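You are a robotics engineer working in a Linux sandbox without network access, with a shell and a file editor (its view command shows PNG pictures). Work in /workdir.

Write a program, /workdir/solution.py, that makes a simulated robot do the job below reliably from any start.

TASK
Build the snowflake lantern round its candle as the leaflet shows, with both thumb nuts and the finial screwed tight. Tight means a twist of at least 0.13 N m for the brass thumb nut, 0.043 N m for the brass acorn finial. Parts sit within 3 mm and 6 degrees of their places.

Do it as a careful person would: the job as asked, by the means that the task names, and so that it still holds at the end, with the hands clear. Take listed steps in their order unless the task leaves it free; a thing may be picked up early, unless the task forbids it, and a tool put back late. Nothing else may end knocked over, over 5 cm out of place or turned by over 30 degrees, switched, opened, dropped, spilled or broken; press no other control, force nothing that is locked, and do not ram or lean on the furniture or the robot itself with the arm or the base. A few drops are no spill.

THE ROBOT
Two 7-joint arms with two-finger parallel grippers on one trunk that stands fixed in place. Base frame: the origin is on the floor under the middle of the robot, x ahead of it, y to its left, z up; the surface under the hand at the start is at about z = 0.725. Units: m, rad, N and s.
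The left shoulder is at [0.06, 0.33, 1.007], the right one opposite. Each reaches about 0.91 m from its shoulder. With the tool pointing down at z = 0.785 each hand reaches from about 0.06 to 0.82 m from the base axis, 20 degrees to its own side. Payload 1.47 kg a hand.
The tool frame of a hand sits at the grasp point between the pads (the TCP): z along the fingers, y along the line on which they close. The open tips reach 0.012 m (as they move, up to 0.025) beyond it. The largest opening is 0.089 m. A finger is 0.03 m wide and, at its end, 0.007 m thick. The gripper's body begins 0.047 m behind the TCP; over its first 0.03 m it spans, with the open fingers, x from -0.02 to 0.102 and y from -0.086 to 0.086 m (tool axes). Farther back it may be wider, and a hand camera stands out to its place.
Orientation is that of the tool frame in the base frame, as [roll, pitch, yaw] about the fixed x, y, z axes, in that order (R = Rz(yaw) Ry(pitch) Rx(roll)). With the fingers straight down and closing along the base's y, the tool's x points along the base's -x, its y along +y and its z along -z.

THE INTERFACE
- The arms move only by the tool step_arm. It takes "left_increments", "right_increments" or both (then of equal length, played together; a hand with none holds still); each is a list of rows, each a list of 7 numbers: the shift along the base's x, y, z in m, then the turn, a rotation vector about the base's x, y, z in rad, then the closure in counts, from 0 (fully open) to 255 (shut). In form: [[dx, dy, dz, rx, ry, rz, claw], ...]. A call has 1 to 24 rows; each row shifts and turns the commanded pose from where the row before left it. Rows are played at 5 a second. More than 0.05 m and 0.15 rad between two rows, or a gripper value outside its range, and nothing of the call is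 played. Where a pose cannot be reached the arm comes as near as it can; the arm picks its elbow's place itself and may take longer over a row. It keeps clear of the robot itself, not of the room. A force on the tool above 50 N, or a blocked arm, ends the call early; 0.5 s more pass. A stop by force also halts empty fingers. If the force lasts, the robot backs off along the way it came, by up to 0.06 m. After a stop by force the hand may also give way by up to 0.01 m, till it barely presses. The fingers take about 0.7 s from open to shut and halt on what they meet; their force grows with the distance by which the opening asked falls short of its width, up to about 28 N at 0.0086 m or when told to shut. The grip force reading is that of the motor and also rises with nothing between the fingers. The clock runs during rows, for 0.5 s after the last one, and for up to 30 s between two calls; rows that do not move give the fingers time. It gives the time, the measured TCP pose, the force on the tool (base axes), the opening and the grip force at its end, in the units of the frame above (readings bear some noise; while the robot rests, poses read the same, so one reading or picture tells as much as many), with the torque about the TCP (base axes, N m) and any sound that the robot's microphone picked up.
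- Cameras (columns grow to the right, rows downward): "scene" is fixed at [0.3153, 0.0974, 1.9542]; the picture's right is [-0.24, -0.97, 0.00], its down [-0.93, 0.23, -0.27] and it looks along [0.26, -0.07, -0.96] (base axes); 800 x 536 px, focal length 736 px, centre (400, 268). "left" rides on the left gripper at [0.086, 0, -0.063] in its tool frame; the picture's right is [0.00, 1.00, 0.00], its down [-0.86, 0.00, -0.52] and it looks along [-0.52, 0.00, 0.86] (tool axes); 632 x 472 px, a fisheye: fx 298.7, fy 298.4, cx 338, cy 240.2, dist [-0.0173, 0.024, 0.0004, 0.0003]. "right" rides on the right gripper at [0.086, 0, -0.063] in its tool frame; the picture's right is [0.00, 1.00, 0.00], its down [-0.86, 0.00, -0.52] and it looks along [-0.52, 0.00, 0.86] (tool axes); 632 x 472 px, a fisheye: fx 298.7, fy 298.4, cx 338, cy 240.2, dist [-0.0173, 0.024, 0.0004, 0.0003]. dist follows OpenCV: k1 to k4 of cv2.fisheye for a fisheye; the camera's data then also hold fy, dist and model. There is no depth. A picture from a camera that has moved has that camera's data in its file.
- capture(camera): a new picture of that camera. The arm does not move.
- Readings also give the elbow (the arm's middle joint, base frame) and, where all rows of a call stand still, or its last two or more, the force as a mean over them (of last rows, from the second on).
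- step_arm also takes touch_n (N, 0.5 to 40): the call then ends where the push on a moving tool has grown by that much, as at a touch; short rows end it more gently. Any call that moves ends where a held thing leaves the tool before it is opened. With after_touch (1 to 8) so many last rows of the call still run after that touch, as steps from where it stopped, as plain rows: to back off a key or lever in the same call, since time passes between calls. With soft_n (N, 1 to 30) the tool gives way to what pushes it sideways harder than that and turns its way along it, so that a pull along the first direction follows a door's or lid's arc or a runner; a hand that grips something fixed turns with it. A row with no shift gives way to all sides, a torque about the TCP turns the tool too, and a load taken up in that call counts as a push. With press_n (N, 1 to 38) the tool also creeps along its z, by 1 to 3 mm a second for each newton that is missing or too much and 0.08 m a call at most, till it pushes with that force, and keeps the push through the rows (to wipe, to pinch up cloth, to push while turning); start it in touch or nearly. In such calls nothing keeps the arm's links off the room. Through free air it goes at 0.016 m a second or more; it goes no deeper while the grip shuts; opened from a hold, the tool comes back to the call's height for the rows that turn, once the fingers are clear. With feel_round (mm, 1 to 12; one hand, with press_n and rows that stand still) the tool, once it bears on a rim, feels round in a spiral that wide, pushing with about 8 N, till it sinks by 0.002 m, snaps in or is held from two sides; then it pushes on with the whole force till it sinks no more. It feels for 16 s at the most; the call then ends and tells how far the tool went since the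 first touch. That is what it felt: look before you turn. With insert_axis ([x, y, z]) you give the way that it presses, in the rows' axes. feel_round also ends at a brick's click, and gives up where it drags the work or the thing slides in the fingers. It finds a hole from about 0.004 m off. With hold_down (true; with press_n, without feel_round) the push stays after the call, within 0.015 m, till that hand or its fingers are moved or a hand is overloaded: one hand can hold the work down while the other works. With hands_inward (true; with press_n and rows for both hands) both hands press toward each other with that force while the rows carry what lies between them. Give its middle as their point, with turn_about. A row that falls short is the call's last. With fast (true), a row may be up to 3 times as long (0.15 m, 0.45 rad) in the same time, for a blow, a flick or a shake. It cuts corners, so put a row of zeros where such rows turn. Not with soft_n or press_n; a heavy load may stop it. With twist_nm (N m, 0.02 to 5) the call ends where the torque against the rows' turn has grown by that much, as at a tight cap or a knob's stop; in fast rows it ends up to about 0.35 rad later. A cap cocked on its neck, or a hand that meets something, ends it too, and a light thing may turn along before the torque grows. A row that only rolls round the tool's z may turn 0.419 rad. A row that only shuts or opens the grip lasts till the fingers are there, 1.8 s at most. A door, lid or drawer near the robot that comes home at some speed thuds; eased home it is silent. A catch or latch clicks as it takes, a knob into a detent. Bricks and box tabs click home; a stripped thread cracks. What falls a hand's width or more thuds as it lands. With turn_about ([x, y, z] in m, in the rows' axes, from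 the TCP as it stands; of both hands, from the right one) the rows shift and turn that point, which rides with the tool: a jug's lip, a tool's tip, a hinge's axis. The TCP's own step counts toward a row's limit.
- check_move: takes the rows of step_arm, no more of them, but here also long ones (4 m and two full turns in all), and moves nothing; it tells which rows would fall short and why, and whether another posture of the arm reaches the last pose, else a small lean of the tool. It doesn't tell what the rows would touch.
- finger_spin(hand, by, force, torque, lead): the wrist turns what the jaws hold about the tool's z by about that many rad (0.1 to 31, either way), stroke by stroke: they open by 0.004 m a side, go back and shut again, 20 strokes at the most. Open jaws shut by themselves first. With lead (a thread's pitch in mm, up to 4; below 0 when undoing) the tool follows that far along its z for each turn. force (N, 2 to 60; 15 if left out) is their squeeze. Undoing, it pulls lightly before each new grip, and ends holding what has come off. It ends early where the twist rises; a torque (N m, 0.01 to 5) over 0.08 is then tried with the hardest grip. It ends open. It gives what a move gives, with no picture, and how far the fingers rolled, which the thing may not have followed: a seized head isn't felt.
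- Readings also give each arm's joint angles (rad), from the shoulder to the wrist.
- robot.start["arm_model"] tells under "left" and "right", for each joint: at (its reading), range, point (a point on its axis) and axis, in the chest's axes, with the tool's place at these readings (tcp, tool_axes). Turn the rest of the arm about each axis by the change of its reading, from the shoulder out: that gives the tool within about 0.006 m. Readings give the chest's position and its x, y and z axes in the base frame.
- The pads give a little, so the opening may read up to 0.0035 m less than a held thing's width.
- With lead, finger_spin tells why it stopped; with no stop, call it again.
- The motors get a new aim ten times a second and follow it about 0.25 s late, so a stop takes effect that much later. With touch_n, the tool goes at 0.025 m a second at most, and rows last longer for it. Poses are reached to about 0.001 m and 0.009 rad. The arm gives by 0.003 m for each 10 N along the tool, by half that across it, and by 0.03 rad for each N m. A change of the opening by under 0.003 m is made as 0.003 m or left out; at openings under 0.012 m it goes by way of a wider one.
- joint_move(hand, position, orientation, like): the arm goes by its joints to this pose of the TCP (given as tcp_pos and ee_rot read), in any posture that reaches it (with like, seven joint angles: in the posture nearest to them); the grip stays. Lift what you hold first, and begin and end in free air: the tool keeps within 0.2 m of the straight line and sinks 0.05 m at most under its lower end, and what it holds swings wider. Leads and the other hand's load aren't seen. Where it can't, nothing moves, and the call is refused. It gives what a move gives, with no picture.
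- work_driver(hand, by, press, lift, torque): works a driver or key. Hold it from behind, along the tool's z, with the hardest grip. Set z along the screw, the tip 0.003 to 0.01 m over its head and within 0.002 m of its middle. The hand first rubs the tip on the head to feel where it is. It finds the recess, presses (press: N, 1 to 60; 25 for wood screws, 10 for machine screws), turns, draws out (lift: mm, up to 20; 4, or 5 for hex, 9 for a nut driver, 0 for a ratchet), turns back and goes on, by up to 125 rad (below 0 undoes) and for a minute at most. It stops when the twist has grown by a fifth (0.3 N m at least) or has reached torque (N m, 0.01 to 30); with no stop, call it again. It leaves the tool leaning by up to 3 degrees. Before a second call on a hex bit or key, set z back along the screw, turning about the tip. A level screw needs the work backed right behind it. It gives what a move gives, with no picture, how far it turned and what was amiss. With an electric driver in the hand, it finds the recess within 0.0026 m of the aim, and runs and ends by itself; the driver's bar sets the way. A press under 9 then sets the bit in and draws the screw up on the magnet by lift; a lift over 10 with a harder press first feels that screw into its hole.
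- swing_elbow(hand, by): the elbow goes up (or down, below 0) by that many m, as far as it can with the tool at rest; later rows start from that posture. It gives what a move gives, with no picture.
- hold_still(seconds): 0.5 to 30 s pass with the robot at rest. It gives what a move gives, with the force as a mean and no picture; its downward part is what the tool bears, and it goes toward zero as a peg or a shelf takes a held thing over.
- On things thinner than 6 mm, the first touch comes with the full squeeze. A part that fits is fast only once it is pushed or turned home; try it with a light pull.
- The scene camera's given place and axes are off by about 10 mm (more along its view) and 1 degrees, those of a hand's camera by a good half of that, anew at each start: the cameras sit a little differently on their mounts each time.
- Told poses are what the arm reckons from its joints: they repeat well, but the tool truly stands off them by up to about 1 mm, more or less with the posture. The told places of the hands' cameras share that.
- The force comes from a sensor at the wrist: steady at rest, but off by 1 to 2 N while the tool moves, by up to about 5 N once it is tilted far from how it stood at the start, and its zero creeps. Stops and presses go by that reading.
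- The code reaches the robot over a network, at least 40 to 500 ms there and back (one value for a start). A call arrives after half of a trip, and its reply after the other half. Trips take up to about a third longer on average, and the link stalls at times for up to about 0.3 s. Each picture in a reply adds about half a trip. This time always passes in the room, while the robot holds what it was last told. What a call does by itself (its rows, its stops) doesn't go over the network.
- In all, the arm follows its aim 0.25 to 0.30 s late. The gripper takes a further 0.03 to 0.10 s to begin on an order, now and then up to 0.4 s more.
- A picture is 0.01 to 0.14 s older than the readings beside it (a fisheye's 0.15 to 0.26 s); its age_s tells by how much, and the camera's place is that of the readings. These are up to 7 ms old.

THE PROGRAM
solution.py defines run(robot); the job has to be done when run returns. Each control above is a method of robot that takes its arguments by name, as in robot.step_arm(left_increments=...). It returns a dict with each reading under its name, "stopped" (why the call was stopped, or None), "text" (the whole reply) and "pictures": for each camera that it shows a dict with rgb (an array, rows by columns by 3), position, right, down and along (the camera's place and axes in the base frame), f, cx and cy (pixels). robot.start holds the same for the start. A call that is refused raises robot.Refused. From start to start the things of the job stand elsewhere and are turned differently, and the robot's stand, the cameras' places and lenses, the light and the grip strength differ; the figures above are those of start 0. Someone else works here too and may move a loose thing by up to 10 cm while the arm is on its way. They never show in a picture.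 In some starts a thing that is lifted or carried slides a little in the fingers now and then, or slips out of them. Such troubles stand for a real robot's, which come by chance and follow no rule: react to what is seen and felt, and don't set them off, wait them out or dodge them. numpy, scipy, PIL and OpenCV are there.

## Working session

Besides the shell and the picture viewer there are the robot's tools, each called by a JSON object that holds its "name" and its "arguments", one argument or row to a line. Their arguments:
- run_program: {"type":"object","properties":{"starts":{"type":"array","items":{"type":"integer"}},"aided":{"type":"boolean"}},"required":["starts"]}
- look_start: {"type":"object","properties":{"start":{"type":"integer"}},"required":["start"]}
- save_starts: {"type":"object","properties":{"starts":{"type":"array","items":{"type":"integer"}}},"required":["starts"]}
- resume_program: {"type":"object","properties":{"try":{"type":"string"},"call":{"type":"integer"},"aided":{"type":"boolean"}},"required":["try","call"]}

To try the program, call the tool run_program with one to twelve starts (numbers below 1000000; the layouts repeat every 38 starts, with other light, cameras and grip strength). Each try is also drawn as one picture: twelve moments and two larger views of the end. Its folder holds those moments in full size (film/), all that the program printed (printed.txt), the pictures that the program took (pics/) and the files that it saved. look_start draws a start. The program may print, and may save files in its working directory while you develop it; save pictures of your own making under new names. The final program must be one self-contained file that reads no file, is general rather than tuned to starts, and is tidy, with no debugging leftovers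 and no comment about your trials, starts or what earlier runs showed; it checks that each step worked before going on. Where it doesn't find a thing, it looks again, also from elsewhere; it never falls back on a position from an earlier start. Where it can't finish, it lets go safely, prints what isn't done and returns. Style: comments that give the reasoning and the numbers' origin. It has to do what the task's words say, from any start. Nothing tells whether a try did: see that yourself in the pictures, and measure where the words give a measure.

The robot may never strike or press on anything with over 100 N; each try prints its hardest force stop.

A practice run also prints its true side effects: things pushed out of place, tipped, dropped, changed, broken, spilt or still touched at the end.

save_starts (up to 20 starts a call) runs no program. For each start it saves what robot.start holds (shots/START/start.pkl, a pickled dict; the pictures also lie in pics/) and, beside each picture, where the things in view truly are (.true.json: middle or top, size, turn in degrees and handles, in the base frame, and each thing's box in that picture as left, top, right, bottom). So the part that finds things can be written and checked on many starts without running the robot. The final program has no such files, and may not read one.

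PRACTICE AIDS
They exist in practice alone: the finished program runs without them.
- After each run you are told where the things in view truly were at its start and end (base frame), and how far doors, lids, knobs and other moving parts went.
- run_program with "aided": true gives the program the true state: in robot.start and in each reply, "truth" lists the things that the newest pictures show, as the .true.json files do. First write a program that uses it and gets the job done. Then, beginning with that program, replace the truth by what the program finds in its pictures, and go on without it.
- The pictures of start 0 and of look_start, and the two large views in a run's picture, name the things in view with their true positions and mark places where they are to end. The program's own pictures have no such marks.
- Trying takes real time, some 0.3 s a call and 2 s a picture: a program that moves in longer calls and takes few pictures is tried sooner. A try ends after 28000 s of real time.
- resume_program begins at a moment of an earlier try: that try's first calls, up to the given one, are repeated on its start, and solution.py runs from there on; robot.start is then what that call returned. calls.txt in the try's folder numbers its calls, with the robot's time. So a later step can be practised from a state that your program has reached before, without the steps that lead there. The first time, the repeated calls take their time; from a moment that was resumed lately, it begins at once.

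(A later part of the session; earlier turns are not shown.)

```bash
cd /workdir; cat src/30_kin.py src/40_vision.py
```

```text
# ---------------------------------------------------------------- kinematics

DOWN = np.diag([-1., 1., -1.])   # fingers down, closing along y, the camera on the near (-x) side
MAX_SHIFT, MAX_TURN = 0.04, 0.14   # per row, a little under the interface's limits
LIMB = 0.055      # half the thickness of the forearm and the wrist
STRETCH = 0.640   # from shoulder to wrist, 9 mm short of the straight arm


def tool(p, yaw=0., lean=(0, 0, 0)):
    """Fingers down, the camera looking along yaw; the whole is then leaned by a level rotation vector."""
    return pose(p, rotation(lean) @ rotation(yaw * UP) @ DOWN)


def lean_toward(direction, angle):
    """The lean that swings the finger tips toward a level direction."""
    return np.cross(unit(direction * [1, 1, 0]), UP) * angle


def yaw_and_lean(T):
    lean = lean_toward(T[:3, 2], np.arccos(np.clip(-T[2, 2], -1, 1)))
    return yaw_of(rotation(-lean) @ T[:3, :3] @ DOWN), lean


def between(A, B, laps=0, shift=MAX_SHIFT, turn=MAX_TURN):
    """Poses from A (left out) to B; laps adds whole turns of yaw, to go the long way round."""
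    (yaw0, lean0), (yaw1, lean1) = yaw_and_lean(A), yaw_and_lean(B)
    spin, way = wrap(yaw1 - yaw0) + 2 * np.pi * laps, B[:3, 3] - A[:3, 3]
    n = int(max(1, np.ceil(np.linalg.norm(way) / shift),
                np.ceil((abs(spin) + np.linalg.norm(lean1 - lean0)) / turn)))
    return [tool(A[:3, 3] + t * way, yaw0 + t * spin, lean0 + t * (lean1 - lean0)) for t in np.arange(1, n + 1) / n]


class Kinematics:
    def __init__(self, model, chest):
        self.at, self.range = np.array(model['at']), np.array(model['range'])
        self.points, self.axes = np.array(model['point']) + chest, unit(np.array(model['axis']))
        u, _, vt = np.linalg.svd(np.array(model['tool_axes']).T)
        self.tcp = pose(np.array(model['tcp']) + chest, u @ vt)
        self.shoulder = self.points[0]
        self.skew = np.cross(np.eye(3)[None], self.axes[:, None])

    def forward(self, q):
        """The tool's pose and the joints' points and axes."""
        d = (q - self.at)[:, None, None]
        turns = np.eye(3) + np.sin(d) * self.skew + (1 - np.cos(d)) * self.skew @ self.skew
        R, p, points, axes = np.eye(3), np.zeros(3), np.empty((7, 3)), np.empty((7, 3))
        for i in range(7):
            points[i], axes[i] = R @ self.points[i] + p, R @ self.axes[i]
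            R = R @ turns[i]
            p = points[i] - R @ self.points[i]
        return pose(p, R) @ self.tcp, points, axes

    def solve(self, T, q, steps=8, raise_elbow=False):
        """The joints nearest to q that reach T, limits aside; None if there are none."""
        q = np.array(q, float)
        for _ in range(steps):
            now, points, axes = self.forward(q)
            error = np.r_[T[:3, 3] - now[:3, 3], .3 * rotvec(T[:3, :3] @ now[:3, :3].T)]
            if np.linalg.norm(error) < .3 * MM:
                return q
            J = np.c_[np.cross(axes, now[:3, 3] - points), .3 * axes].T
            if raise_elbow:   # with the third joint at zero the elbow stands straight up
                J[:, 2] = 0
            step = J.T @ np.linalg.solve(J @ J.T + 1e-5 * np.eye(6), error)
            q += step / max(1, abs(step).max() / .4)
        return None

    def slack(self, q):
        """How far the joints are from their ends, in rad. Past 2.75 the elbow folds the hand into the arm."""
        return min((q - self.range[:, 0]).min(), (self.range[:, 1] - q).min(), 2.75 - q[3])

    def stretch(self, q):
        points = self.forward(q)[1]
        return np.linalg.norm(points[5] - points[1])

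    def posture(self, T):
        """The elbow-up joints that reach T, or None."""
        side, out = np.sign(self.axes[0, 2]), T[:3, 3] - 0.247 * T[:3, 2] - self.shoulder
        if np.linalg.norm(out) > 0.74:   # upper arm, forearm and wrist offset add up to 0.725 m
            return None
        azimuth = np.arctan2(out[1], out[0])
        seed = [side * azimuth, .5, 0, 1.6, 0, 1.1, -side * (np.pi + yaw_and_lean(T)[0] - azimuth)]
        q = self.solve(T, seed, 20, raise_elbow=True)
        return None if q is None else np.r_[q[:6], wrap(q[6])]

    def follow(self, q, poses):
        """The joints along a path, or None; like the robot, it takes the least joint motion."""
        trail = []
        for T in poses:
            q = self.solve(T, q)
            if q is None or self.slack(q) < .03:
                return None
            trail.append(q)
        return trail

    def limbs(self, q):
        """The middles of balls of LIMB radius that cover the forearm and the wrist."""
        T, points, _ = self.forward(q)
        return np.r_[np.linspace(points[3], points[5], 6), [apply(T, -0.245 * UP)]]


# ---------------------------------------------------------------- vision

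# The camera on its nominal mount, in the tool frame: it looks 31.1 degrees toward the fingers.
MOUNT = pose((0.086, 0, -0.063), rotation([0, -0.5429, 0]) @ rotation(np.pi / 2 * UP))

# How strongly a white-balanced colour is of a kind, as a share of its brightness, and the share that
# counts as the full colour. The table gives 0 in all of them, in light and in shade.
COLOURS = {
    'red': (lambda r, g, b: r - 2 * g + b, 0.14),
    'green': (lambda r, g, b: g - np.maximum(r, b - 4), 0.06),
    'wood': (lambda r, g, b: np.minimum(r, g) - b, 0.09),
    'brass': (lambda r, g, b: np.minimum(r, g) - b, 0.09),
    'cream': (lambda r, g, b: g - b, 0.033),
    'other': (lambda *rgb: np.maximum(np.ptp(rgb, axis=0) - 8, 90 - np.max(rgb, 0)), 0.05),   # anything but the table
}
HUES = dict(red=0, green=1, wood=2, brass=2, cream=2, glass=3)


def lookup(image, uv):
    """The nearest pixels; points outside the picture get those of its border."""
    u, v = (np.clip(np.round(uv[..., k]), 0, image.shape[1 - k] - 1).astype(int) for k in (0, 1))
    return image[v, u]


class View:
    """A picture of a hand's camera, with the tool's pose and opening at that moment."""

    def __init__(self, picture, arm):
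        self.lens, self.arm = {k: picture[k] for k in ('f', 'fy', 'cx', 'cy', 'dist')}, arm
        self.tool, self.opening = arm.at.copy(), round(arm.opening, 4)
        self.raw = np.asarray(picture['rgb'], np.uint8)
        self.maps = {}

    @property
    def camera(self):
        return self.tool @ self.arm.mount

    @property
    def rgb(self):
        return self.raw * self.arm.balance

    def pixels(self, q):
        """Where points given in the camera's frame fall in the picture (OpenCV's fisheye model)."""
        lens, r = self.lens, np.maximum(np.hypot(q[..., 0], q[..., 1]), 1e-12)
        angle = np.arctan2(r, q[..., 2])
        scale = angle * np.polyval([*lens['dist'][::-1], 1], angle ** 2) / r
        return np.stack([lens['cx'] + lens['f'] * scale * q[..., 0], lens['cy'] + lens['fy'] * scale * q[..., 1]], -1)

    def project(self, points):
        return self.pixels(apply(inv(self.camera), points))

    def silhouette(self, shape, T, within=np.inf):
        """The pixels of those of a shape's solids that come within a distance of the camera."""
        mask, seen = np.zeros(self.raw.shape[:2], np.uint8), inv(self.camera) @ T
        for points in shape.hulls:
            q = apply(seen, points)
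            uv = self.pixels(q[q[:, 2] > 0])
            if len(uv) > 2 and np.linalg.norm(q, axis=1).min() < within:
                cv2.fillConvexPoly(mask, cv2.convexHull(np.round(16 * uv).astype(np.int32)), 1, shift=4)
        return mask

    def clear(self, things=(), target=None, fingers=True):
        """Where the picture can be trusted: within the lens's circle of 330 px, above the gripper's body at its
        foot, and off the fingers and the given things. What lies behind a target and is of another colour
        does no harm."""
        mask = np.ones(self.raw.shape[:2], np.uint8)
        cv2.circle(mask, (int(self.lens['cx']), int(self.lens['cy'])), 330, 0, -1)
        mask[[0, -1]], mask[:, [0, -1]], mask[-46:] = 1, 1, 1
        if fingers:
            mask |= self.silhouette(hand_cover(self.opening), self.tool)
        for thing in things:
            within = np.inf
            if target and thing.kind is not LEAFLET and HUES[thing.kind.colour] != HUES[target.kind.colour]:
                within = np.linalg.norm(target.middle - self.camera[:3, 3])
            mask |= self.silhouette(thing.kind.shape, thing.T, within)
        return cv2.dilate(mask, np.ones((7, 7), np.uint8)) == 0

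    def map(self, kind):
        """The picture as linear light, or as the strength (0 to 1) of a colour."""
        if kind not in self.maps:
            rgb = self.rgb.astype(np.float32)
            if kind == 'light':
                self.maps[kind] = (rgb / 255) ** 2.2
                return self.maps[kind]
            rgb = cv2.GaussianBlur(rgb, (0, 0), .7)
            if kind == 'black':
                value = (110 - rgb.max(2)) / 60
            else:
                share, full = COLOURS[kind]
                value = share(*rgb.transpose(2, 0, 1)) / (rgb.sum(2) + 40) / full
                if kind == 'cream':   # wood and brass are far more yellow
                    value = np.minimum(value, 4 - value)
                if kind == 'brass':   # brass may mirror a lamp: a burnt-out patch, brighter than all round it
                    green = cv2.GaussianBlur(self.raw[..., 1], (0, 0), .7)
                    above = cv2.morphologyEx(green, cv2.MORPH_TOPHAT, np.ones((61, 61), np.uint8))
                    value = np.maximum(value, np.minimum(green - 243., above - 10.) / 8)
                    value = cv2.morphologyEx(value, cv2.MORPH_CLOSE, np.ones((5, 5), np.uint8))
            self.maps[kind] = np.clip(value, 0, 1).astype(np.float32)
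        return self.maps[kind]

    def sample(self, kind, uv):
        grid = uv.reshape(len(uv), -1, 2).astype(np.float32)
        values = cv2.remap(self.map(kind), grid, None, cv2.INTER_LINEAR, borderMode=cv2.BORDER_REPLICATE)
        return values.reshape(uv.shape[:-1] + values.shape[2:])

    def edges(self, shape, colour, T, reach, clear):
        """Look for the outline of a shape at T within reach pixels of where it should be.
        Gives the model's points, the pixels found, the normals there, and how many were looked for."""
        seen = inv(self.camera) @ T
        i, out = shape.outline(inv(seen)[:3, 3])
        points = shape.points[i]
        keep = lookup(clear, self.pixels(apply(seen, points)))
        i, out, points = i[keep], out[keep], points[keep]
        if not len(i):
            return points, np.zeros((0, 2)), np.zeros((0, 2)), 0
        uv = self.pixels(apply(seen, points))
        along = unit(self.pixels(apply(seen, points + 1e-4 * shape.along[i])) - uv)
        normal = along[:, ::-1] * [-1, 1]
        normal *= np.sign((normal * (self.pixels(apply(seen, points + 1e-4 * out)) - uv)).sum(1))[:, None]

        def profile(kind, middle, steps):
            return self.sample(kind, middle[:, None, None] + steps[:, None, None] * normal[:, None, None]
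                               + np.arange(-1, 2)[:, None] * along[:, None, None]).mean(2)

        # First the step in colour, the nearer the better ...
        steps = np.arange(-reach - 2.5, reach + 2.6, .5)
        strength = profile(colour, uv, steps)
        drop = strength[:, :-10] - strength[:, 10:]
        best = np.argmax(np.minimum(drop, .7) + strength[:, 3:-7] - strength[:, 7:-3]
                         - .2 * abs(steps[5:-5]) / reach, axis=1)
        found = drop[np.arange(len(i)), best] > .35
        uv = uv + steps[5:-5][best, None] * normal
        # ... then, since blur mixes light linearly, the place where half of each side's light is there.
        steps = np.arange(-2.5, 2.6, .5)
        for _ in range(2):
            light = profile('light', uv, steps)
            contrast = light[:, 0] - light[:, -1]
            share = ((light - light[:, -1:]) * contrast[:, None]).sum(2) / ((contrast ** 2).sum(1)[:, None] + 1e-9)
            share = np.clip(share, 0, 1)
            uv = uv + (.25 * (share[:, 1:] + share[:, :-1]).sum(1) - 2.5)[:, None] * normal
        return points[found], uv[found], normal[found], len(i)


def settle(residuals, x, spread, scale):
    """Robust least squares. spread is how far each unknown may be off zero, scale the size of an outlier."""
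    free = np.flatnonzero(spread)
    for _ in range(4):
        r = residuals(x)
        J = np.array([(residuals(x + 1e-5 * np.eye(len(x))[k]) - r) / 1e-5 for k in free]).T
        # Neighbouring edge points err alike, so each counts as 1 px although it scatters by 0.2 px.
        w = 1 / (1 + (r / scale) ** 2) ** 1.5
        x = x.copy()
        x[free] -= np.linalg.solve(J.T @ (w[:, None] * J) + np.diag(spread[free] ** -2.),
                                   J.T @ (w * r) + x[free] / spread[free] ** 2)
    return x


def fit(shape, colour, views, masks, T, spread, reaches=(10, 6, 3, 2), about=None):
    """Fit a shape's pose to its outline; spread says how far it may shift and turn in the frame about.
    Gives the pose and the share of the outline that was found."""
    about = T if about is None else about
    x, local = np.zeros(6), inv(about) @ T
    cameras = [inv(view.camera) @ about for view in views]
    for reach in reaches:
        found = [view.edges(shape, colour, about @ nudge(x) @ local, reach, clear) for view, clear in zip(views, masks)]
        if sum(len(f[0]) for f in found) < 8:
            return T, 0.

        def residuals(x):
            moved = nudge(x) @ local
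            return np.concatenate([((view.pixels(apply(camera @ moved, points)) - uv) * normal).sum(1)
                                   for view, camera, (points, uv, normal, _) in zip(views, cameras, found)])

        x = settle(residuals, x, np.array(spread, float), max(.6, reach / 2.5))
    return about @ nudge(x) @ local, (abs(residuals(x)) < 1.2).sum() / sum(f[3] for f in found)


def white_balance(views):
    """The gains that make the table grey; it fills most of the pictures' middle."""
    rgb = np.concatenate([view.raw[60:300:4, 150:520:4].reshape(-1, 3) for view in views]).astype(float)
    pale = rgb[(rgb.min(1) > 70) & (rgb.max(1) < 245) & (rgb.max(1) < 1.35 * rgb.min(1))]
    return np.median(pale.mean(1, keepdims=True) / pale, axis=0) if len(pale) else np.ones(3)


def calibrate(arm, views, frame=None, others=()):
    """Find how the camera sits on its mount (some 5 mm and 5 mrad off) from the outline of the fingers.
    The lantern's frame, seen from several sides, pins the camera's tilt down; its pose is corrected too."""
    spread = np.array([6 * MM] * 3 + [.007] * 3 + [0.02, 0.02, 0, 0, 0, .1]) * np.repeat([1, frame is not None], 6)
    x = np.r_[(inv(MOUNT) @ arm.mount)[:3, 3], rotvec(inv(MOUNT) @ arm.mount), np.zeros(6)]
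    for reach in (32, 20, 12, 6, 3, 2) if frame is None else (8, 5, 3, 2, 2):
        found = []
        for view in views:
            points, uv, normal, _ = view.edges(finger_tips(view.opening), 'black', view.tool, reach,
                                               view.clear(fingers=False))
            tip = points[:, 2] > finger_reach(view.opening) - 0.031   # farther back the links join the outline
            found.append((view, False, points[tip], uv[tip], normal[tip]))
            if frame:
                found.append((view, True, *view.edges(frame.kind.shape, 'red', frame.T @ nudge(x[6:]), reach,
                                                      view.clear(others, frame))[:3]))

        def residuals(x):
            seen = inv(MOUNT @ nudge(x[:6]))
            return np.concatenate([
                ((view.pixels(apply(seen @ inv(view.tool) @ frame.T @ nudge(x[6:]) if on_table else seen, points))
                  - uv) * normal).sum(1) for view, on_table, points, uv, normal in found])

        x = settle(residuals, x, spread, max(.5, reach / 2.5))
        arm.mount = MOUNT @ nudge(x[:6])
    if frame:
        frame.put(frame.T @ nudge(x[6:]))
```

```bash
cd /workdir; cat src/45_find.py src/50_arm.py src/60_plan.py
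```

```text
# ---------------------------------------------------------------- finding things

ON_TABLE = [0.03, 0.03, 0, 0, 0, .4]   # how far a fit may shift and turn a thing that stands on the table


def lying(kind):
    """A round thing on its side, with its middle over the origin and its top toward +x.
    The finial rests on its foot and its wider acorn, which lifts its axis by 4.7 degrees."""
    R = rotation([0, np.pi / 2 - np.radians(4.7) * (kind is FINIAL), 0])
    low = (kind.shape.points @ R.T)[:, 2].min()
    return pose((-kind.height / 2, 0, -low), R)


def sweep(kind, views, masks, area, yaw=0., rest=np.eye(4)):
    """Spots of an area (x0, x1, y0, y1) where the pictures agree that the thing's colour fills its core and is
    missing from its halo, the best first. What is printed on the leaflet lies at another spot in each picture."""
    step = np.clip(kind.radius / 6, 3 * MM, 6 * MM)
    spots = np.stack(np.meshgrid(np.arange(*area[:2], step), np.arange(*area[2:], step), [TABLE]), -1)[:, :, 0]
    points = apply(upright(0, 0, 0, yaw) @ rest, np.r_[kind.core, kind.halo])
    core = np.arange(len(points)) < len(kind.core)
    total, weight = 0, .3   # a spot that hardly any picture shows scores low
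    for view, clear in zip(views, masks):
        uv = view.project((spots[:, :, None] + points).astype(np.float32))
        seen = lookup(clear, uv)
        if kind is CANDLE:   # where its top is burnt out it has no colour
            seen[..., core] &= lookup(view.raw[..., 1], uv[:, :, core]) < 250
        colour = lookup(view.map(kind.colour), uv)
        colour[..., ~core] = np.maximum(colour[..., ~core], .7 * lookup(view.map('other'), uv[:, :, ~core]))
        colour *= seen
        inner, outer = (colour[..., k].sum(2) / np.maximum(1, seen[..., k].sum(2)) for k in (core, ~core))
        share = seen[..., core].mean(2) ** 2 * (seen[..., ~core].mean(2) > .3)
        share = share * np.minimum(1, 0.45 / np.linalg.norm(spots - view.camera[:3, 3], axis=2)) ** 3
        total, weight = total + share * (inner - outer), weight + share
    score = ndimage.gaussian_filter(total / weight, .7)
    peak = (score == ndimage.maximum_filter(score, 7)) & (score > .2)
    return sorted(zip(score[peak], spots[peak]), key=lambda found: -found[0])


def likeness(kind, views, masks, T):
    """How much of the silhouette has the thing's colour, less how much of a band round it has."""
    inner, outer = [[0.]], [[0.]]
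    for view, clear in zip(views, masks):
        shape, colour = view.silhouette(kind.shape, T), view.map(kind.colour)
        band = cv2.distanceTransform(1 - shape, cv2.DIST_L2, 3)
        inner.append(colour[clear & (band == 0)])
        outer.append(colour[clear & (band > 1) & (band < 2 + min(12, .2 * len(inner[-1]) ** .5))])
    return np.concatenate(inner).mean() - np.concatenate(outer).mean()


def fit_on_table(kind, views, masks, T, reaches=(10, 6, 3, 2)):
    """Fit a thing that keeps its height and its tilt."""
    foot = pose(apply(T, kind.height / 2 * UP) * [1, 1, 0])
    free = np.array(ON_TABLE) * [1, 1, 1, 1, 1, kind.turns > 0 or tilt_of(T) > 1]
    return fit(kind.shape, kind.colour, views, masks, T, free, reaches, about=foot)


def identify(kind, views, masks, spot, lies):
    """The best pose for a kind of thing near a spot, and its score. lies: whether it is expected on its side."""
    near = np.argsort([np.linalg.norm(view.camera[:3, 3] - spot) + 9 * ~lookup(clear, view.project(spot))
                       for view, clear in zip(views, masks)])[:3]
    shown = [views[k] for k in near], [masks[k] for k in near]

    def best(yaws, rest=np.eye(4)):
        return sorted(yaws, key=lambda yaw: -likeness(kind, *shown, upright(*spot, yaw) @ rest))

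    if kind.turns:
        seeds = [upright(*spot, yaw) for yaw in best(np.arange(0, 2 * np.pi / kind.turns, np.pi / 12))[:2]]
    else:
        axis = best(np.arange(12) * np.pi / 12, lying(kind))[0]
        seeds = [upright(*spot)] + [upright(*spot, axis + flip) @ lying(kind) for flip in (0, np.pi)]
    fits = [fit_on_table(kind, *shown, T) for T in seeds]
    return max((((share + likeness(kind, *shown, T)) / 2 - .12 * ((tilt_of(T) > 1) != lies), T) for T, share in fits),
               key=lambda found: found[0])


def find(kind, views, others, area, lies=False):
    """The pose of a kind of thing in an area, or None. True things score 0.5 to 0.9, false ones under 0.4."""
    masks, found = [view.clear(others) for view in views], [(0., None)]
    if kind is LEAFLET:   # it faces the robot
        found += [(score + .2, upright(*spot, yaw)) for yaw in np.radians(np.arange(-12, 13, 4))
                  for score, spot in sweep(kind, views, masks, area, yaw)[:1]]
    else:
        for _, spot in sweep(kind, views, masks, area)[:2 if kind.turns else 4]:
            score, T = identify(kind, views, masks, spot, lies)
            rival = {NUT: FINIAL, FINIAL: NUT}.get(kind)
            if not rival or identify(rival, views, masks, spot, rival is FINIAL)[0] < score + .05:
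                found.append((score, T))
    score, T = max(found, key=lambda pair: pair[0])
    return T if score > .45 else None


def turn_to_marks(kind, views, masks, T):
    """The frame's studs and the rim's holes lie on the diagonal from (-x, -y) to (x, y): turn T so."""
    marks = []
    for corner in np.array([(1, 1, 0), (-1, 1, 0), (-1, -1, 0), (1, -1, 0)]) * POST_AT:
        seen = [0.]
        for view, clear in zip(views, masks):
            if kind is RIM:   # a hole differs in brightness from what is round it
                uv = view.project(apply(T, corner + np.r_[ring(2, 12), ring(7.5, 12)]))
                light = np.log(view.sample('light', uv)[:, 0] + .01)
                mark = abs(light[:8] - np.median(light[8:])).mean()
            else:
                uv = view.project(apply(T, corner + np.r_[ring(1, 156, 4), ring(1, 164, 4)]))
                mark = view.sample('brass', uv).mean()
            seen += [mark] * lookup(clear, uv).all()
        marks.append(np.sum(seen) / max(1, len(seen) - .5))
    return T if marks[0] + marks[2] >= marks[1] + marks[3] else T @ upright(0, 0, 0, np.pi / 2)


def nearest_turn(kind, T, old):
    """Of the poses that look like T, the one that is turned least from the old one."""
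    if not kind.turns:
        return T
    turn = yaw_of(old) - yaw_of(T)
    return T @ upright(0, 0, 0, turn - wrap(turn, 2 * np.pi / kind.turns))
# ---------------------------------------------------------------- one arm

class Setback(Exception):
    """Something did not go as planned; the step may be tried again."""


def claw_for(opening):
    """The closure that gives an opening, from readings of the empty gripper."""
    return float(np.interp(opening / MM, [0, 8.1, 18.7, 25.5, 32.8, 36.9, 54.1, 88.9],
                           [255, 230, 200, 180, 160, 150, 100, 0]))


class Arm:
    def __init__(self, robot, side):
        self.robot, self.side = robot, side
        self.kin = Kinematics(robot.start['arm_model'][side], np.array(robot.start['chest position']))
        self.mount, self.balance = MOUNT, np.ones(3)
        self.held, self.grasp = None, None   # the thing in the fingers and its pose in the tool's frame
        self.read(robot.start)
        self.claw = claw_for(self.opening)

    def read(self, reply):
        position, angles, self.joints, self.force, self.torque = (
            np.array(reply[f'{self.side}_{key}'])
            for key in ('tcp_pos', 'ee_rot', 'joint angles', 'ft_force', 'wrist_torque'))
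        self.at = pose(position, Rotation.from_euler('xyz', angles).as_matrix())
        self.opening, self.stopped = reply[f'{self.side}_opening'], reply['stopped']
        if self.held:
            self.held.put(self.at @ self.grasp)

    def rows(self, poses):
        return [[*map(float, b[:3, 3] - a[:3, 3]), *map(float, rotvec(b[:3, :3] @ a[:3, :3].T)), self.claw]
                for a, b in zip([self.at] + poses, poses)]

    def step(self, rows, **options):
        self.read(self.robot.step_arm(**{self.side + '_increments': rows}, **options))
        # The pads give by up to 3.5 mm; a pane is thinner than that, but reads its own width.
        if self.held and self.opening < max(self.held.kind.width - 8 * MM, 1.5 * MM):
            name, self.held.lost, self.held = self.held.name, True, None
            raise Setback(f'the {name} slipped out of the fingers')

    def rest(self, rows=3, **options):
        self.step([[0.] * 6 + [self.claw]] * rows, **options)

    def play(self, poses, **options):
        """Go through the poses. True if the arm got there, False if a stop that was asked for ended it."""
        rows, ends = self.rows(poses + poses[-1:]), poses + poses[-1:]   # the last row lets the arm settle
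        for first in range(0, len(rows), 24):
            self.step(rows[first:first + 24], **options)
            if self.stopped:
                if options:
                    return False
                raise Setback(f'the {self.side} arm was stopped: {self.stopped}')
            miss = inv(self.at) @ ends[min(first + 24, len(rows)) - 1]
            if np.linalg.norm(miss[:3, 3]) > 8 * MM or np.linalg.norm(rotvec(miss)) > .06:
                raise Setback(f'the {self.side} arm fell short of its path')
        return True

    def move(self, T, step=MAX_SHIFT, **options):
        path = between(self.at, T, shift=step)
        if self.kin.follow(self.joints, path[::-4][::-1]) is None:
            raise Setback(f'a move is out of the reach of the {self.side} arm')
        return self.play(path, **options)

    def shift(self, d, step=MAX_SHIFT, **options):
        return self.move(shifted(self.at, d), step, **options)

    def lower(self, depth, step=1 * MM, force=3):
        """Go down till something is touched; True if it was. Less than 3 N is lost in the sensor's noise."""
        return not self.shift(-depth * UP, step, touch_n=force)

    def settle(self, T, point=(0, 0, 0)):
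        """Go to T and take out what the arm misses it by, judged at a point of the tool's frame."""
        self.move(T, 10 * MM)
        for _ in range(4):
            error = apply(T, point) - apply(self.at, point)
            if np.linalg.norm(error[:2]) < .35 * MM:
                return
            self.shift(error * [1, 1, 0])

    def raise_elbow(self):
        """From move to move the elbow wanders to one side; the plans count on it standing up."""
        posture = self.kin.posture(self.at)
        if posture is not None:
            sunk = self.kin.forward(posture)[1][3] - self.kin.forward(self.joints)[1][3]
            if np.linalg.norm(sunk) > 0.05:
                self.read(self.robot.swing_elbow(hand=self.side, by=max(0.02, 2 * float(sunk[2]))))

    def open(self, opening):
        claw, self.held = claw_for(min(opening, 0.089)), None
        if abs(claw - self.claw) > 1:
            self.claw = claw
            self.rest(2)

    def close(self):
        self.claw = 255.
        self.rest(1)
        self.rest(2)

    def hold(self, thing, T):
        self.held, self.grasp = thing, inv(self.at) @ T
        thing.put(T)

    def spin(self, **options):
        """Screw on what lies between the fingers; both threads have a pitch of 1 mm. Gives how far it went."""
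        self.held = None
        reply = self.robot.finger_spin(hand=self.side, lead=1., **options)
        self.read(reply)
        self.claw = claw_for(self.opening)
        return reply.get('fingers rolled', 0)

    def look(self):
        return View(self.robot.capture(camera=self.side)['pictures'][self.side], self)

    def reaches(self, poses):
        """The robot's own verdict on a path, which knows how the arms and the trunk keep apart."""
        every = int(np.ceil(len(poses) / 24))
        verdict = self.robot.check_move(**{self.side + '_increments': self.rows(poses[::-every][::-1])})
        return not any('fall short' in key for key in verdict)
# ---------------------------------------------------------------- keeping clear

class Room:
    """The things on the table, and how to get about between them."""

    def __init__(self, robot):
        self.arms = Arm(robot, 'left'), Arm(robot, 'right')
        self.things = []

    def others(self, *but):
        return [thing for thing in self.things if thing not in but and not thing.lost]

    def gap(self, points, but=(), most=0.06):
        """From each point to the nearest thing."""
        gap = np.full(len(points), most)
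        for thing in self.others(*but):
            near = np.linalg.norm(points - thing.middle, axis=1) < np.hypot(thing.kind.radius, thing.kind.height / 2) + most
            if near.any():
                gap[near] = np.minimum(gap[near], thing.distance(points[near]))
        return gap

    def clearance(self, arm, poses, joints, opening, but=(), load=None):
        """At each pose, how far the hand, its load (points in the tool's frame) and the arm are from any thing.
        It is 0 where they are too near the table."""
        hand = hand_skin(round(opening, 3))
        points = np.array([apply(T, hand if load is None else np.r_[hand, load]) for T in poses])
        limbs = np.array([arm.kin.limbs(q) for q in joints])
        gap = np.minimum(self.gap(points.reshape(-1, 3), but).reshape(len(poses), -1).min(1),
                         self.gap(limbs.reshape(-1, 3), most=2 * LIMB).reshape(len(poses), -1).min(1) - LIMB)
        low = points[:, :len(hand), 2] < TABLE + np.where(hand[:, 2] > 0, 0, 10) * MM
        gap[low.any(1) | (limbs[..., 2].min(1) < TABLE + LIMB + 0.01)] = 0
        return gap

    def effort(self, arm, T, rise, opening, but, reserve=0.):
        """How awkward it is to work at T and to come and go by the way rise: little room, a stretched arm or a
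        joint near its end. Infinite where it can't be done."""
        poses, joints = [shifted(T, t * rise) for t in (1, 0, .5)], []
        for P in poses:
            joints.append(arm.kin.posture(P))
            if joints[-1] is None or arm.kin.slack(joints[-1]) < .2 or arm.kin.stretch(joints[-1]) > STRETCH - reserve:
                return np.inf
        gap = self.clearance(arm, poses, joints, opening, but).min()
        if gap < 4 * MM:
            return np.inf
        return (max(0, 1 - gap / 0.025) + max(0, max(map(arm.kin.stretch, joints)) - 0.62) / 0.04
                + max(0, 1 - min(map(arm.kin.slack, joints))) / 3)

    def raised(self, arm, T, height):
        """T at a height, drawn toward the shoulder as far as the arm's length asks."""
        T = shifted(T, max(0, height - T[2, 3]) * UP)
        inward = unit((arm.kin.shoulder - T[:3, 3]) * [1, 1, 0])
        for _ in range(30):
            q = arm.kin.posture(T)
            if q is not None and arm.kin.stretch(q) <= STRETCH:
                break
            T = shifted(T, 0.01 * inward)
        return T

    def routes(self, arm, goal, load):
        """Paths to a pose, with their joints: straight where it is near, else over the top of everything."""
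        hangs = 0.03 if load is None else max(0.03, arm.at[2, 3] - apply(arm.at, load)[:, 2].min())
        tops = [apply(t.T, t.kind.skin)[:, 2].max() for t in self.others(arm.held) if t.kind is not LEAFLET]
        safe = max([TABLE + STUD_TOP] + tops) + 0.035 + hangs
        near = np.linalg.norm((goal[:3, 3] - arm.at[:3, 3])[:2]) < 0.12 or min(goal[2, 3], arm.at[2, 3]) > safe
        turn = np.sign(wrap(yaw_and_lean(goal)[0] - yaw_and_lean(arm.at)[0])) or 1
        stops = [[]] * int(near) + [[self.raised(arm, T, safe + more) for T in (arm.at, goal)] for more in (0, 0.06)]
        # Where the leaflet is in the way of a turning hand, the turn is made nearer to the robot.
        inward = 0.12 * unit((arm.kin.shoulder - (arm.at[:3, 3] + goal[:3, 3]) / 2) * [1, 1, 0])
        a, b = stops[-2]
        stops.append([a, shifted(a, inward), shifted(b, inward), b])
        for via in stops:
            via = [arm.at, *via, goal]
            for laps in (0, -turn, turn):   # the last joint may have to go the long way round
                legs = [(start, end, laps * (k == len(via) // 2 - 1)) for k, (start, end) in enumerate(zip(via, via[1:]))]
                path = [T for leg in legs if leg[2] or abs(leg[0] - leg[1]).max() > 1e-4 for T in between(*leg)] or [goal]
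                joints = arm.kin.follow(arm.joints, path)
                if joints is not None and arm.kin.slack(joints[-1]) > .1:
                    yield path, joints
                    break

    def travel(self, arm, goal):
        """Go to a pose in free air."""
        arm.raise_elbow()
        load = apply(arm.grasp, arm.held.kind.skin) if arm.held else None
        tight = []
        for path, joints in self.routes(arm, goal, load):
            gaps = self.clearance(arm, path, joints, arm.opening, [arm.held], load)
            # Only near its ends need a path come close to anything.
            ends = np.min([[np.linalg.norm(T[:3, 3] - E[:3, 3]) for T in path] for E in (arm.at, goal)], 0)
            share = (gaps / np.minimum(0.03, 0.004 + ends / 4)).min()
            if share >= 1 and arm.reaches(path):
                return arm.play(path)
            tight.append((share, path))
        for share, path in sorted(tight, key=lambda route: -route[0]):
            if .3 < share < 1 and arm.reaches(path):
                return arm.play(path)
        raise Setback(f'no free way for the {arm.side} arm')

    def facing(self, arm, p, turn):
        """Fingers down at p, the camera looking outward and then turned right by so much. The last joint has its
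        ends just where that turn is nil."""
        out = np.asarray(p) - arm.kin.shoulder
        return tool(p, np.arctan2(out[1], out[0]) - turn)

    def park(self, arm):
        """To the arm's own side, out of the other one's way."""
        home = self.facing(arm, (0.36, 0.55 * np.sign(arm.kin.shoulder[1]), 1.06), np.pi / 2)
        if np.linalg.norm(arm.at[:3, 3] - home[:3, 3]) > 0.01:
            self.travel(arm, home)

    def use(self, arm):
        """One arm works at a time."""
        self.park(self.arms[arm is self.arms[0]])
```

```bash
cd /workdir; cat src/65_grips.py
```

```text
# ---------------------------------------------------------------- choosing grips

ORDER = (CANDLE, PANE, RIM, NUT, ROOF, FINIAL)   # as on the leaflet
HOVER = 0.045   # the hand stands this far back from a grip while it looks


def backed(T, distance):
    return T @ pose((0, 0, -distance))


def opening_for(kind):
    """Room to spare on either side; more for the candle, and for a pane, which leans in its slot."""
    return kind.width + (0.026 if kind in (CANDLE, PANE) else 0.018)


def way_out(thing, T):
    """The shift by which the hand comes to a grip and leaves it. A pane has to go along its own plane."""
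    return 0.038 * unit(UP - T[2, 1] * T[:3, 1]) if thing.kind is PANE else -HOVER * T[:3, 2]


def grips(thing, arm, lean=0., roll=0., skew=0.):
    """Tool poses that hold a thing. lean turns them about the line on which the fingers close, so the pads stay
    flat on it; above 0 it lowers the camera. roll turns them across that, as a lying thing or a loose pane allows.
    skew turns them from square to a lying thing, which the pads then turn straight."""
    kind, own, depth = thing.kind, yaw_of(thing.T), thing.kind.depth
    quarters = np.arange(4) * np.pi / 2
    if thing.lies:
        depth = min(depth, 5 * MM) if kind.colour == 'brass' else depth
        places = [(np.zeros(3), np.arctan2(thing.T[1, 2], thing.T[0, 2]) + skew + flip) for flip in (0, np.pi)]
    elif kind is FRAME:
        places = [(POST_AT * 2 ** .5 * heading(a + np.pi / 4), own + b) for a in quarters for b in quarters]
    elif kind is RIM:
        places = [(55.4 * MM * heading(a), own + a + b) for a in quarters for b in (np.pi / 2, -np.pi / 2)]
    elif kind.turns:
        places = [(np.zeros(3), own + a) for a in np.arange(kind.turns) * 2 * np.pi / kind.turns]
    else:
        out = thing.middle - arm.kin.shoulder
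        places = [(np.zeros(3), np.arctan2(out[1], out[0]) + a) for a in np.arange(12) * np.pi / 6]
    reach, half = finger_reach(kind.width), opening_for(kind) / 2 + 7.3 * MM
    floor = thing.T[2, 3] + 39.5 * MM if kind is ROOF else TABLE + 1.5 * MM   # the roof's slope begins at 38 mm
    for point, yaw in places:
        held = apply(thing.T, point + kind.held_at * UP)
        pivot = apply(thing.T, 11 * MM * UP) if kind is PANE else held   # a pane tips about its slot
        T = backed(tool(held - pivot, yaw, lean_toward(heading(yaw), lean)), reach - depth)
        T = pose(pivot, rotation(roll * heading(yaw))) @ T
        # Where a finger's corner would be too low, the thing is taken nearer to that corner.
        short = floor - apply(T, [(x, y, reach) for x in (-0.016, 0.016) for y in (-half, half)])[:, 2].min()
        if short > 0 and lean:
            aside = min(8 * MM, short / abs(np.sin(lean)))
            T, short = T @ pose((-np.sign(lean) * aside, 0, 0)), short - aside * abs(np.sin(lean))
        if short < depth - 2.5 * MM or not thing.lies:
            yield shifted(T, max(0, short) * UP)


def gripped(thing, T):
    """A thing's pose in the frame of the tool that has closed on it at T: the pads centre it and turn it square."""
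    kind, grasp = thing.kind, inv(T) @ thing.T
    point = kind.held_at * UP
    if kind in (RIM, FRAME):   # held by the bar or post next to the TCP
        tcp = inv(grasp)[:3, 3]
        point = point + np.round(tcp / POST_AT).clip(-1, 1) * [1, 1, 0] * (55.4 * MM if kind is RIM else POST_AT)
    across = grasp[1, :3]   # the closing line in the thing's own frame
    square = np.round(across) if kind.turns else unit(across * [1, 1, 0])
    held = apply(grasp, point) * [1, 0, 1]
    R = grasp[:3, :3] @ rotation(np.cross(square, across))
    return pose(held - R @ point, R)


def tool_poses(kind, seat, grasp):
    """The tool's poses that bring a thing, held by grasp, to a seat: one for each way round that it fits."""
    if kind.turns:
        ways, first = 2 if kind is RIM else kind.turns, 0
    else:   # the hand with the candle only passes between the posts when it is square to them
        ways, first = 4 if kind is CANDLE else 8, yaw_of(seat) - yaw_and_lean(seat @ inv(grasp))[0]
    return [seat @ upright(0, 0, 0, first + 2 * np.pi * k / ways) @ inv(grasp) for k in range(ways)]


def by_effort(ways):
    return sorted((way for way in ways if way[0] < np.inf), key=lambda way: way[0])


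class Planner(Room):
    """Which arm takes a thing, and how. Parts go into the lantern with the fingers straight down; what can't be
    taken so, because it lies or is far off, is first put down at a better spot."""

    frame = None
    reserve = 0.   # of the arm's length, kept back while the job is only thought through

    def built(self, kind=None):
        return [thing for thing in self.things if thing.base is self.frame and kind in (None, thing.kind)]

    def next_part(self):
        """Of like parts the farthest that can go straight in goes first, since it has the least choice of seats."""
        for kind in ORDER:
            loose = sorted((thing for thing in self.things if thing.kind is kind and thing.base is not self.frame),
                           key=lambda thing: -thing.middle[0])
            if loose:
                return next((thing for thing in loose if not thing.lost and self.direct(thing)), loose[0])
        return None

    def seats(self, kind):
        """The empty places for a kind of part, in the frame's own frame."""
        rim_top = POST_TOP + RIM.height
        places = {CANDLE: [pose(SEAT_FLOOR * UP)], RIM: [pose(POST_TOP * UP)],
                  PANE: [upright(0, 0, 0, k * np.pi / 2) @ pose((0, POST_AT, BASE_TOP)) for k in range(4)],
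                  NUT: [pose((k * POST_AT, k * POST_AT, rim_top)) for k in (1, -1)],
                  ROOF: [pose((rim_top - ROOF_PLUG) * UP)], FINIAL: [pose((rim_top - ROOF_PLUG + ROOF.height) * UP)]}
        return [seat for seat in places[kind]
                if all(np.linalg.norm((thing.local - seat)[:2, 3]) > 0.02 for thing in self.built(kind))]

    def headroom(self, kind, seat):
        """From a seat up to where the part's foot is 12 mm over the studs."""
        return 12 * MM + (ROOF_STUD - ROOF.height if kind is FINIAL else STUD_TOP + 2 * MM - seat[2, 3])

    def seatings(self, arm, thing, grasp, known=None):
        """(effort, tool pose, seat) for the ways in which an arm can put a thing in, the best first."""
        known, ways, kind = {} if known is None else known, [], thing.kind
        but = [thing, *self.built(), *[self.frame] * (kind is NUT)]   # the fingers come near these by design
        for seat in self.seats(kind):
            for T in tool_poses(kind, self.frame.T @ seat, grasp):
                key = (arm.side, *np.round(T[:3].ravel(), 3))
                if key not in known:
                    known[key] = self.effort(arm, T, self.headroom(kind, seat) * UP, kind.width, but, self.reserve)
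                ways.append((known[key], T, seat))
        return by_effort(ways)

    def picks(self, thing, leans=(0.,), rolls=(0.,), skews=(0.,)):
        """(effort, arm, tool pose) for the ways of taking a thing, the best first."""
        return by_effort((self.effort(arm, T, way_out(thing, T), opening_for(thing.kind), [thing])
                          + abs(lean) + 4 * abs(roll) + 2 * abs(skew), arm, T)
                         for arm, lean, roll, skew in product(self.arms, leans, rolls, skews)
                         for T in grips(thing, arm, lean, roll, skew))

    def direct(self, thing):
        """The best (arm, tool pose) to take a thing and put it straight in, or None. A pane can't be stood anywhere
        else; where it is far off it is tipped by the 3 degrees that its slot allows, or taken with a lean."""
        known = {}
        tries = [((0.,), (0.,))] + [((0., -.2, .2, -.4, .4), (0., -.055, .055))] * (thing.kind is PANE)
        for leans, rolls in [] if thing.lies else tries:
            ways = [(effort + more, arm, T) for effort, arm, T in self.picks(thing, leans, rolls)
                    for more, _, _ in self.seatings(arm, thing, gripped(thing, T), known)[:1]]
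            if ways:
                return by_effort(ways)[0][1:]
        return None

    def free_spots(self, thing, avoid=()):
        """Places on the near part of the table with room round them; first those near the thing and in the reach of
        both arms. avoid holds further points to keep off."""
        spots = np.array([(x, y, TABLE) for x in np.arange(0.3 + thing.kind.radius, 0.66, 0.02)
                          for y in np.arange(-0.5, 0.51, 0.02)])
        room = self.gap(spots, [thing], 0.3)
        if len(avoid):
            room = np.minimum(room, np.linalg.norm(spots[:, None, :2] - avoid[:, :2], axis=2).min(1))
        room -= thing.kind.height / 2 if thing.lies else thing.kind.radius
        cost = (np.linalg.norm(spots[:, :2] - [0.42, 0], axis=1) + .6 * np.linalg.norm(spots - thing.middle, axis=1)
                - 3 * np.minimum(room, 0.12))
        chosen = []
        for k in np.argsort(cost):
            if room[k] > 0.04 and all(np.linalg.norm(spots[k] - spot) > 0.07 for spot in chosen):
                chosen.append(spots[k])
        return chosen[:25]

    def puttings(self, arm, thing, grasp, rest, spot):
        """Tool poses that set a held thing down at a spot, resting as it does in the pose rest; the best first."""
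        rest = shifted(rest, -apply(rest, thing.kind.height / 2 * UP) * [1, 1, 0] - TABLE * UP)
        poses = [upright(*spot, yaw) @ rest @ inv(grasp) for yaw in np.arange(12) * np.pi / 6]
        return [T for _, T in by_effort(
            (self.effort(arm, shifted(T, 1 * MM * UP), -HOVER * T[:3, 2], opening_for(thing.kind), [thing]), T)
            for T in poses)]

    def relay(self, thing, then, stand=False, avoid=()):
        """(arm, grip, pose of the tool at which to let go) that bring a thing to where then() holds, or None.
        To stand a lying thing up, the hand takes it leaned one way and sets it down leaned the other way."""
        was, rest = thing.T, upright(0, 0, TABLE) if stand or not thing.lies else thing.T
        if stand:
            ways = [way for way in self.picks(thing, [.55, -.92]) if way[2][:3, 2] @ was[:3, 2] < 0]
        else:
            ways = self.picks(thing) or self.picks(thing, [-.3, .3, -.55, .55, -.8, -.92])
            if thing.lies and not ways:
                ways = self.picks(thing, [0., -.3, -.55, .55, -.8, -.92], [0., -.12, .12, -.22, .22], [0., -.3, .3])
        ways = by_effort(way for arm in self.arms for way in [way for way in ways if way[1] is arm][:2])
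        try:
            for spot in self.free_spots(thing, avoid) if ways else []:
                for _, arm, T in ways:
                    for put in self.puttings(arm, thing, inv(T) @ was, rest, spot)[:4]:
                        thing.put(put @ inv(T) @ was)
                        if then():
                            return arm, T, put
        finally:
            thing.put(was)
        return None

    def plan(self, thing):
        """(arm, grip, where to put the thing down or None if it goes straight to its seat)."""
        def direct():
            return self.direct(thing)

        def stood():
            return self.relay(thing, direct, stand=True)

        way = direct()
        if way:
            return *way, None
        if thing.kind is not PANE:
            way = thing.lies and stood() or self.relay(thing, stood if thing.lies else direct)
        if not way:
            raise Setback(f'no way to bring the {thing.name} to its place')
        return way

    def rehearse(self, shift=np.zeros(3), blockers=(), swept=()):
        """Think the whole job through, with the blockers put aside and the frame shifted. True if it can be done."""
        saved, self.reserve = [(thing, thing.T, thing.base) for thing in self.things], 6 * MM
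        try:
            for thing in blockers:
                way = self.relay(thing, lambda: True, avoid=swept)
                if not way:
                    return False
                thing.put(way[2] @ inv(way[1]) @ thing.T)
            self.frame.put(shifted(self.frame.T, shift))
            while thing := self.next_part():
                arm, grip, put = self.plan(thing)
                if put is None:
                    thing.put(self.frame.T @ self.seatings(arm, thing, gripped(thing, grip))[0][2], self.frame)
                else:
                    thing.put(put @ inv(grip) @ thing.T)
            return True
        except Setback:
            return False
        finally:
            self.reserve = 0.
            for thing, T, base in sorted(saved, key=lambda entry: entry[2] is not None):
                thing.put(T, base)

    def plan_drag(self):
        """A short drag of the frame to where the job can be done, as (arm, grip, shift, small parts in its way,
        points of the ground that it sweeps). Within 0.58 m of a shoulder an arm serves all four sides."""
        frame, ways = self.frame, []
        panes = np.mean([thing.middle for thing in self.things if thing.kind is PANE], axis=0)
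        shoulder = min((arm.kin.shoulder for arm in self.arms), key=lambda p: np.linalg.norm(p - panes))
        foot = apply(frame.T, FRAME.skin[FRAME.skin[:, 2] < 0.01])
        for shift in [length * heading(k * np.pi / 12) for length in np.arange(0.03, 0.34, 0.02) for k in range(24)]:
            goal, length = frame.T[:3, 3] + shift, np.linalg.norm(shift)
            if goal[0] > 0.38 and np.linalg.norm((goal - shoulder)[:2]) < 0.58:
                swept = np.concatenate([foot + t * shift for t in np.linspace(0, 1, 2 + int(length / 0.03))])
                blockers = [thing for thing in self.others(frame, *self.built())
                            if thing.distance(swept).min() < min(0.02, thing.distance(foot).min() - 2 * MM)]
                if not any(thing.kind in (HOLDER, PANE, LEAFLET) for thing in blockers):
                    room = self.gap(foot + shift, [frame, *self.built(), *blockers]).min()
                    ways.append((length + 0.1 * len(blockers) - room, shift, blockers, swept))
        picks = self.picks(frame)
        for _, shift, blockers, swept in by_effort(ways)[:40]:
            for _, arm, T in picks:
                if all(self.effort(arm, shifted(T, t * shift), HOVER * UP, opening_for(FRAME), [frame, *blockers]) < np.inf
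                       for t in (1, .5)):
                    if self.rehearse(shift, blockers, swept):
                        return arm, T, shift, blockers, swept
                    break
        return None
```

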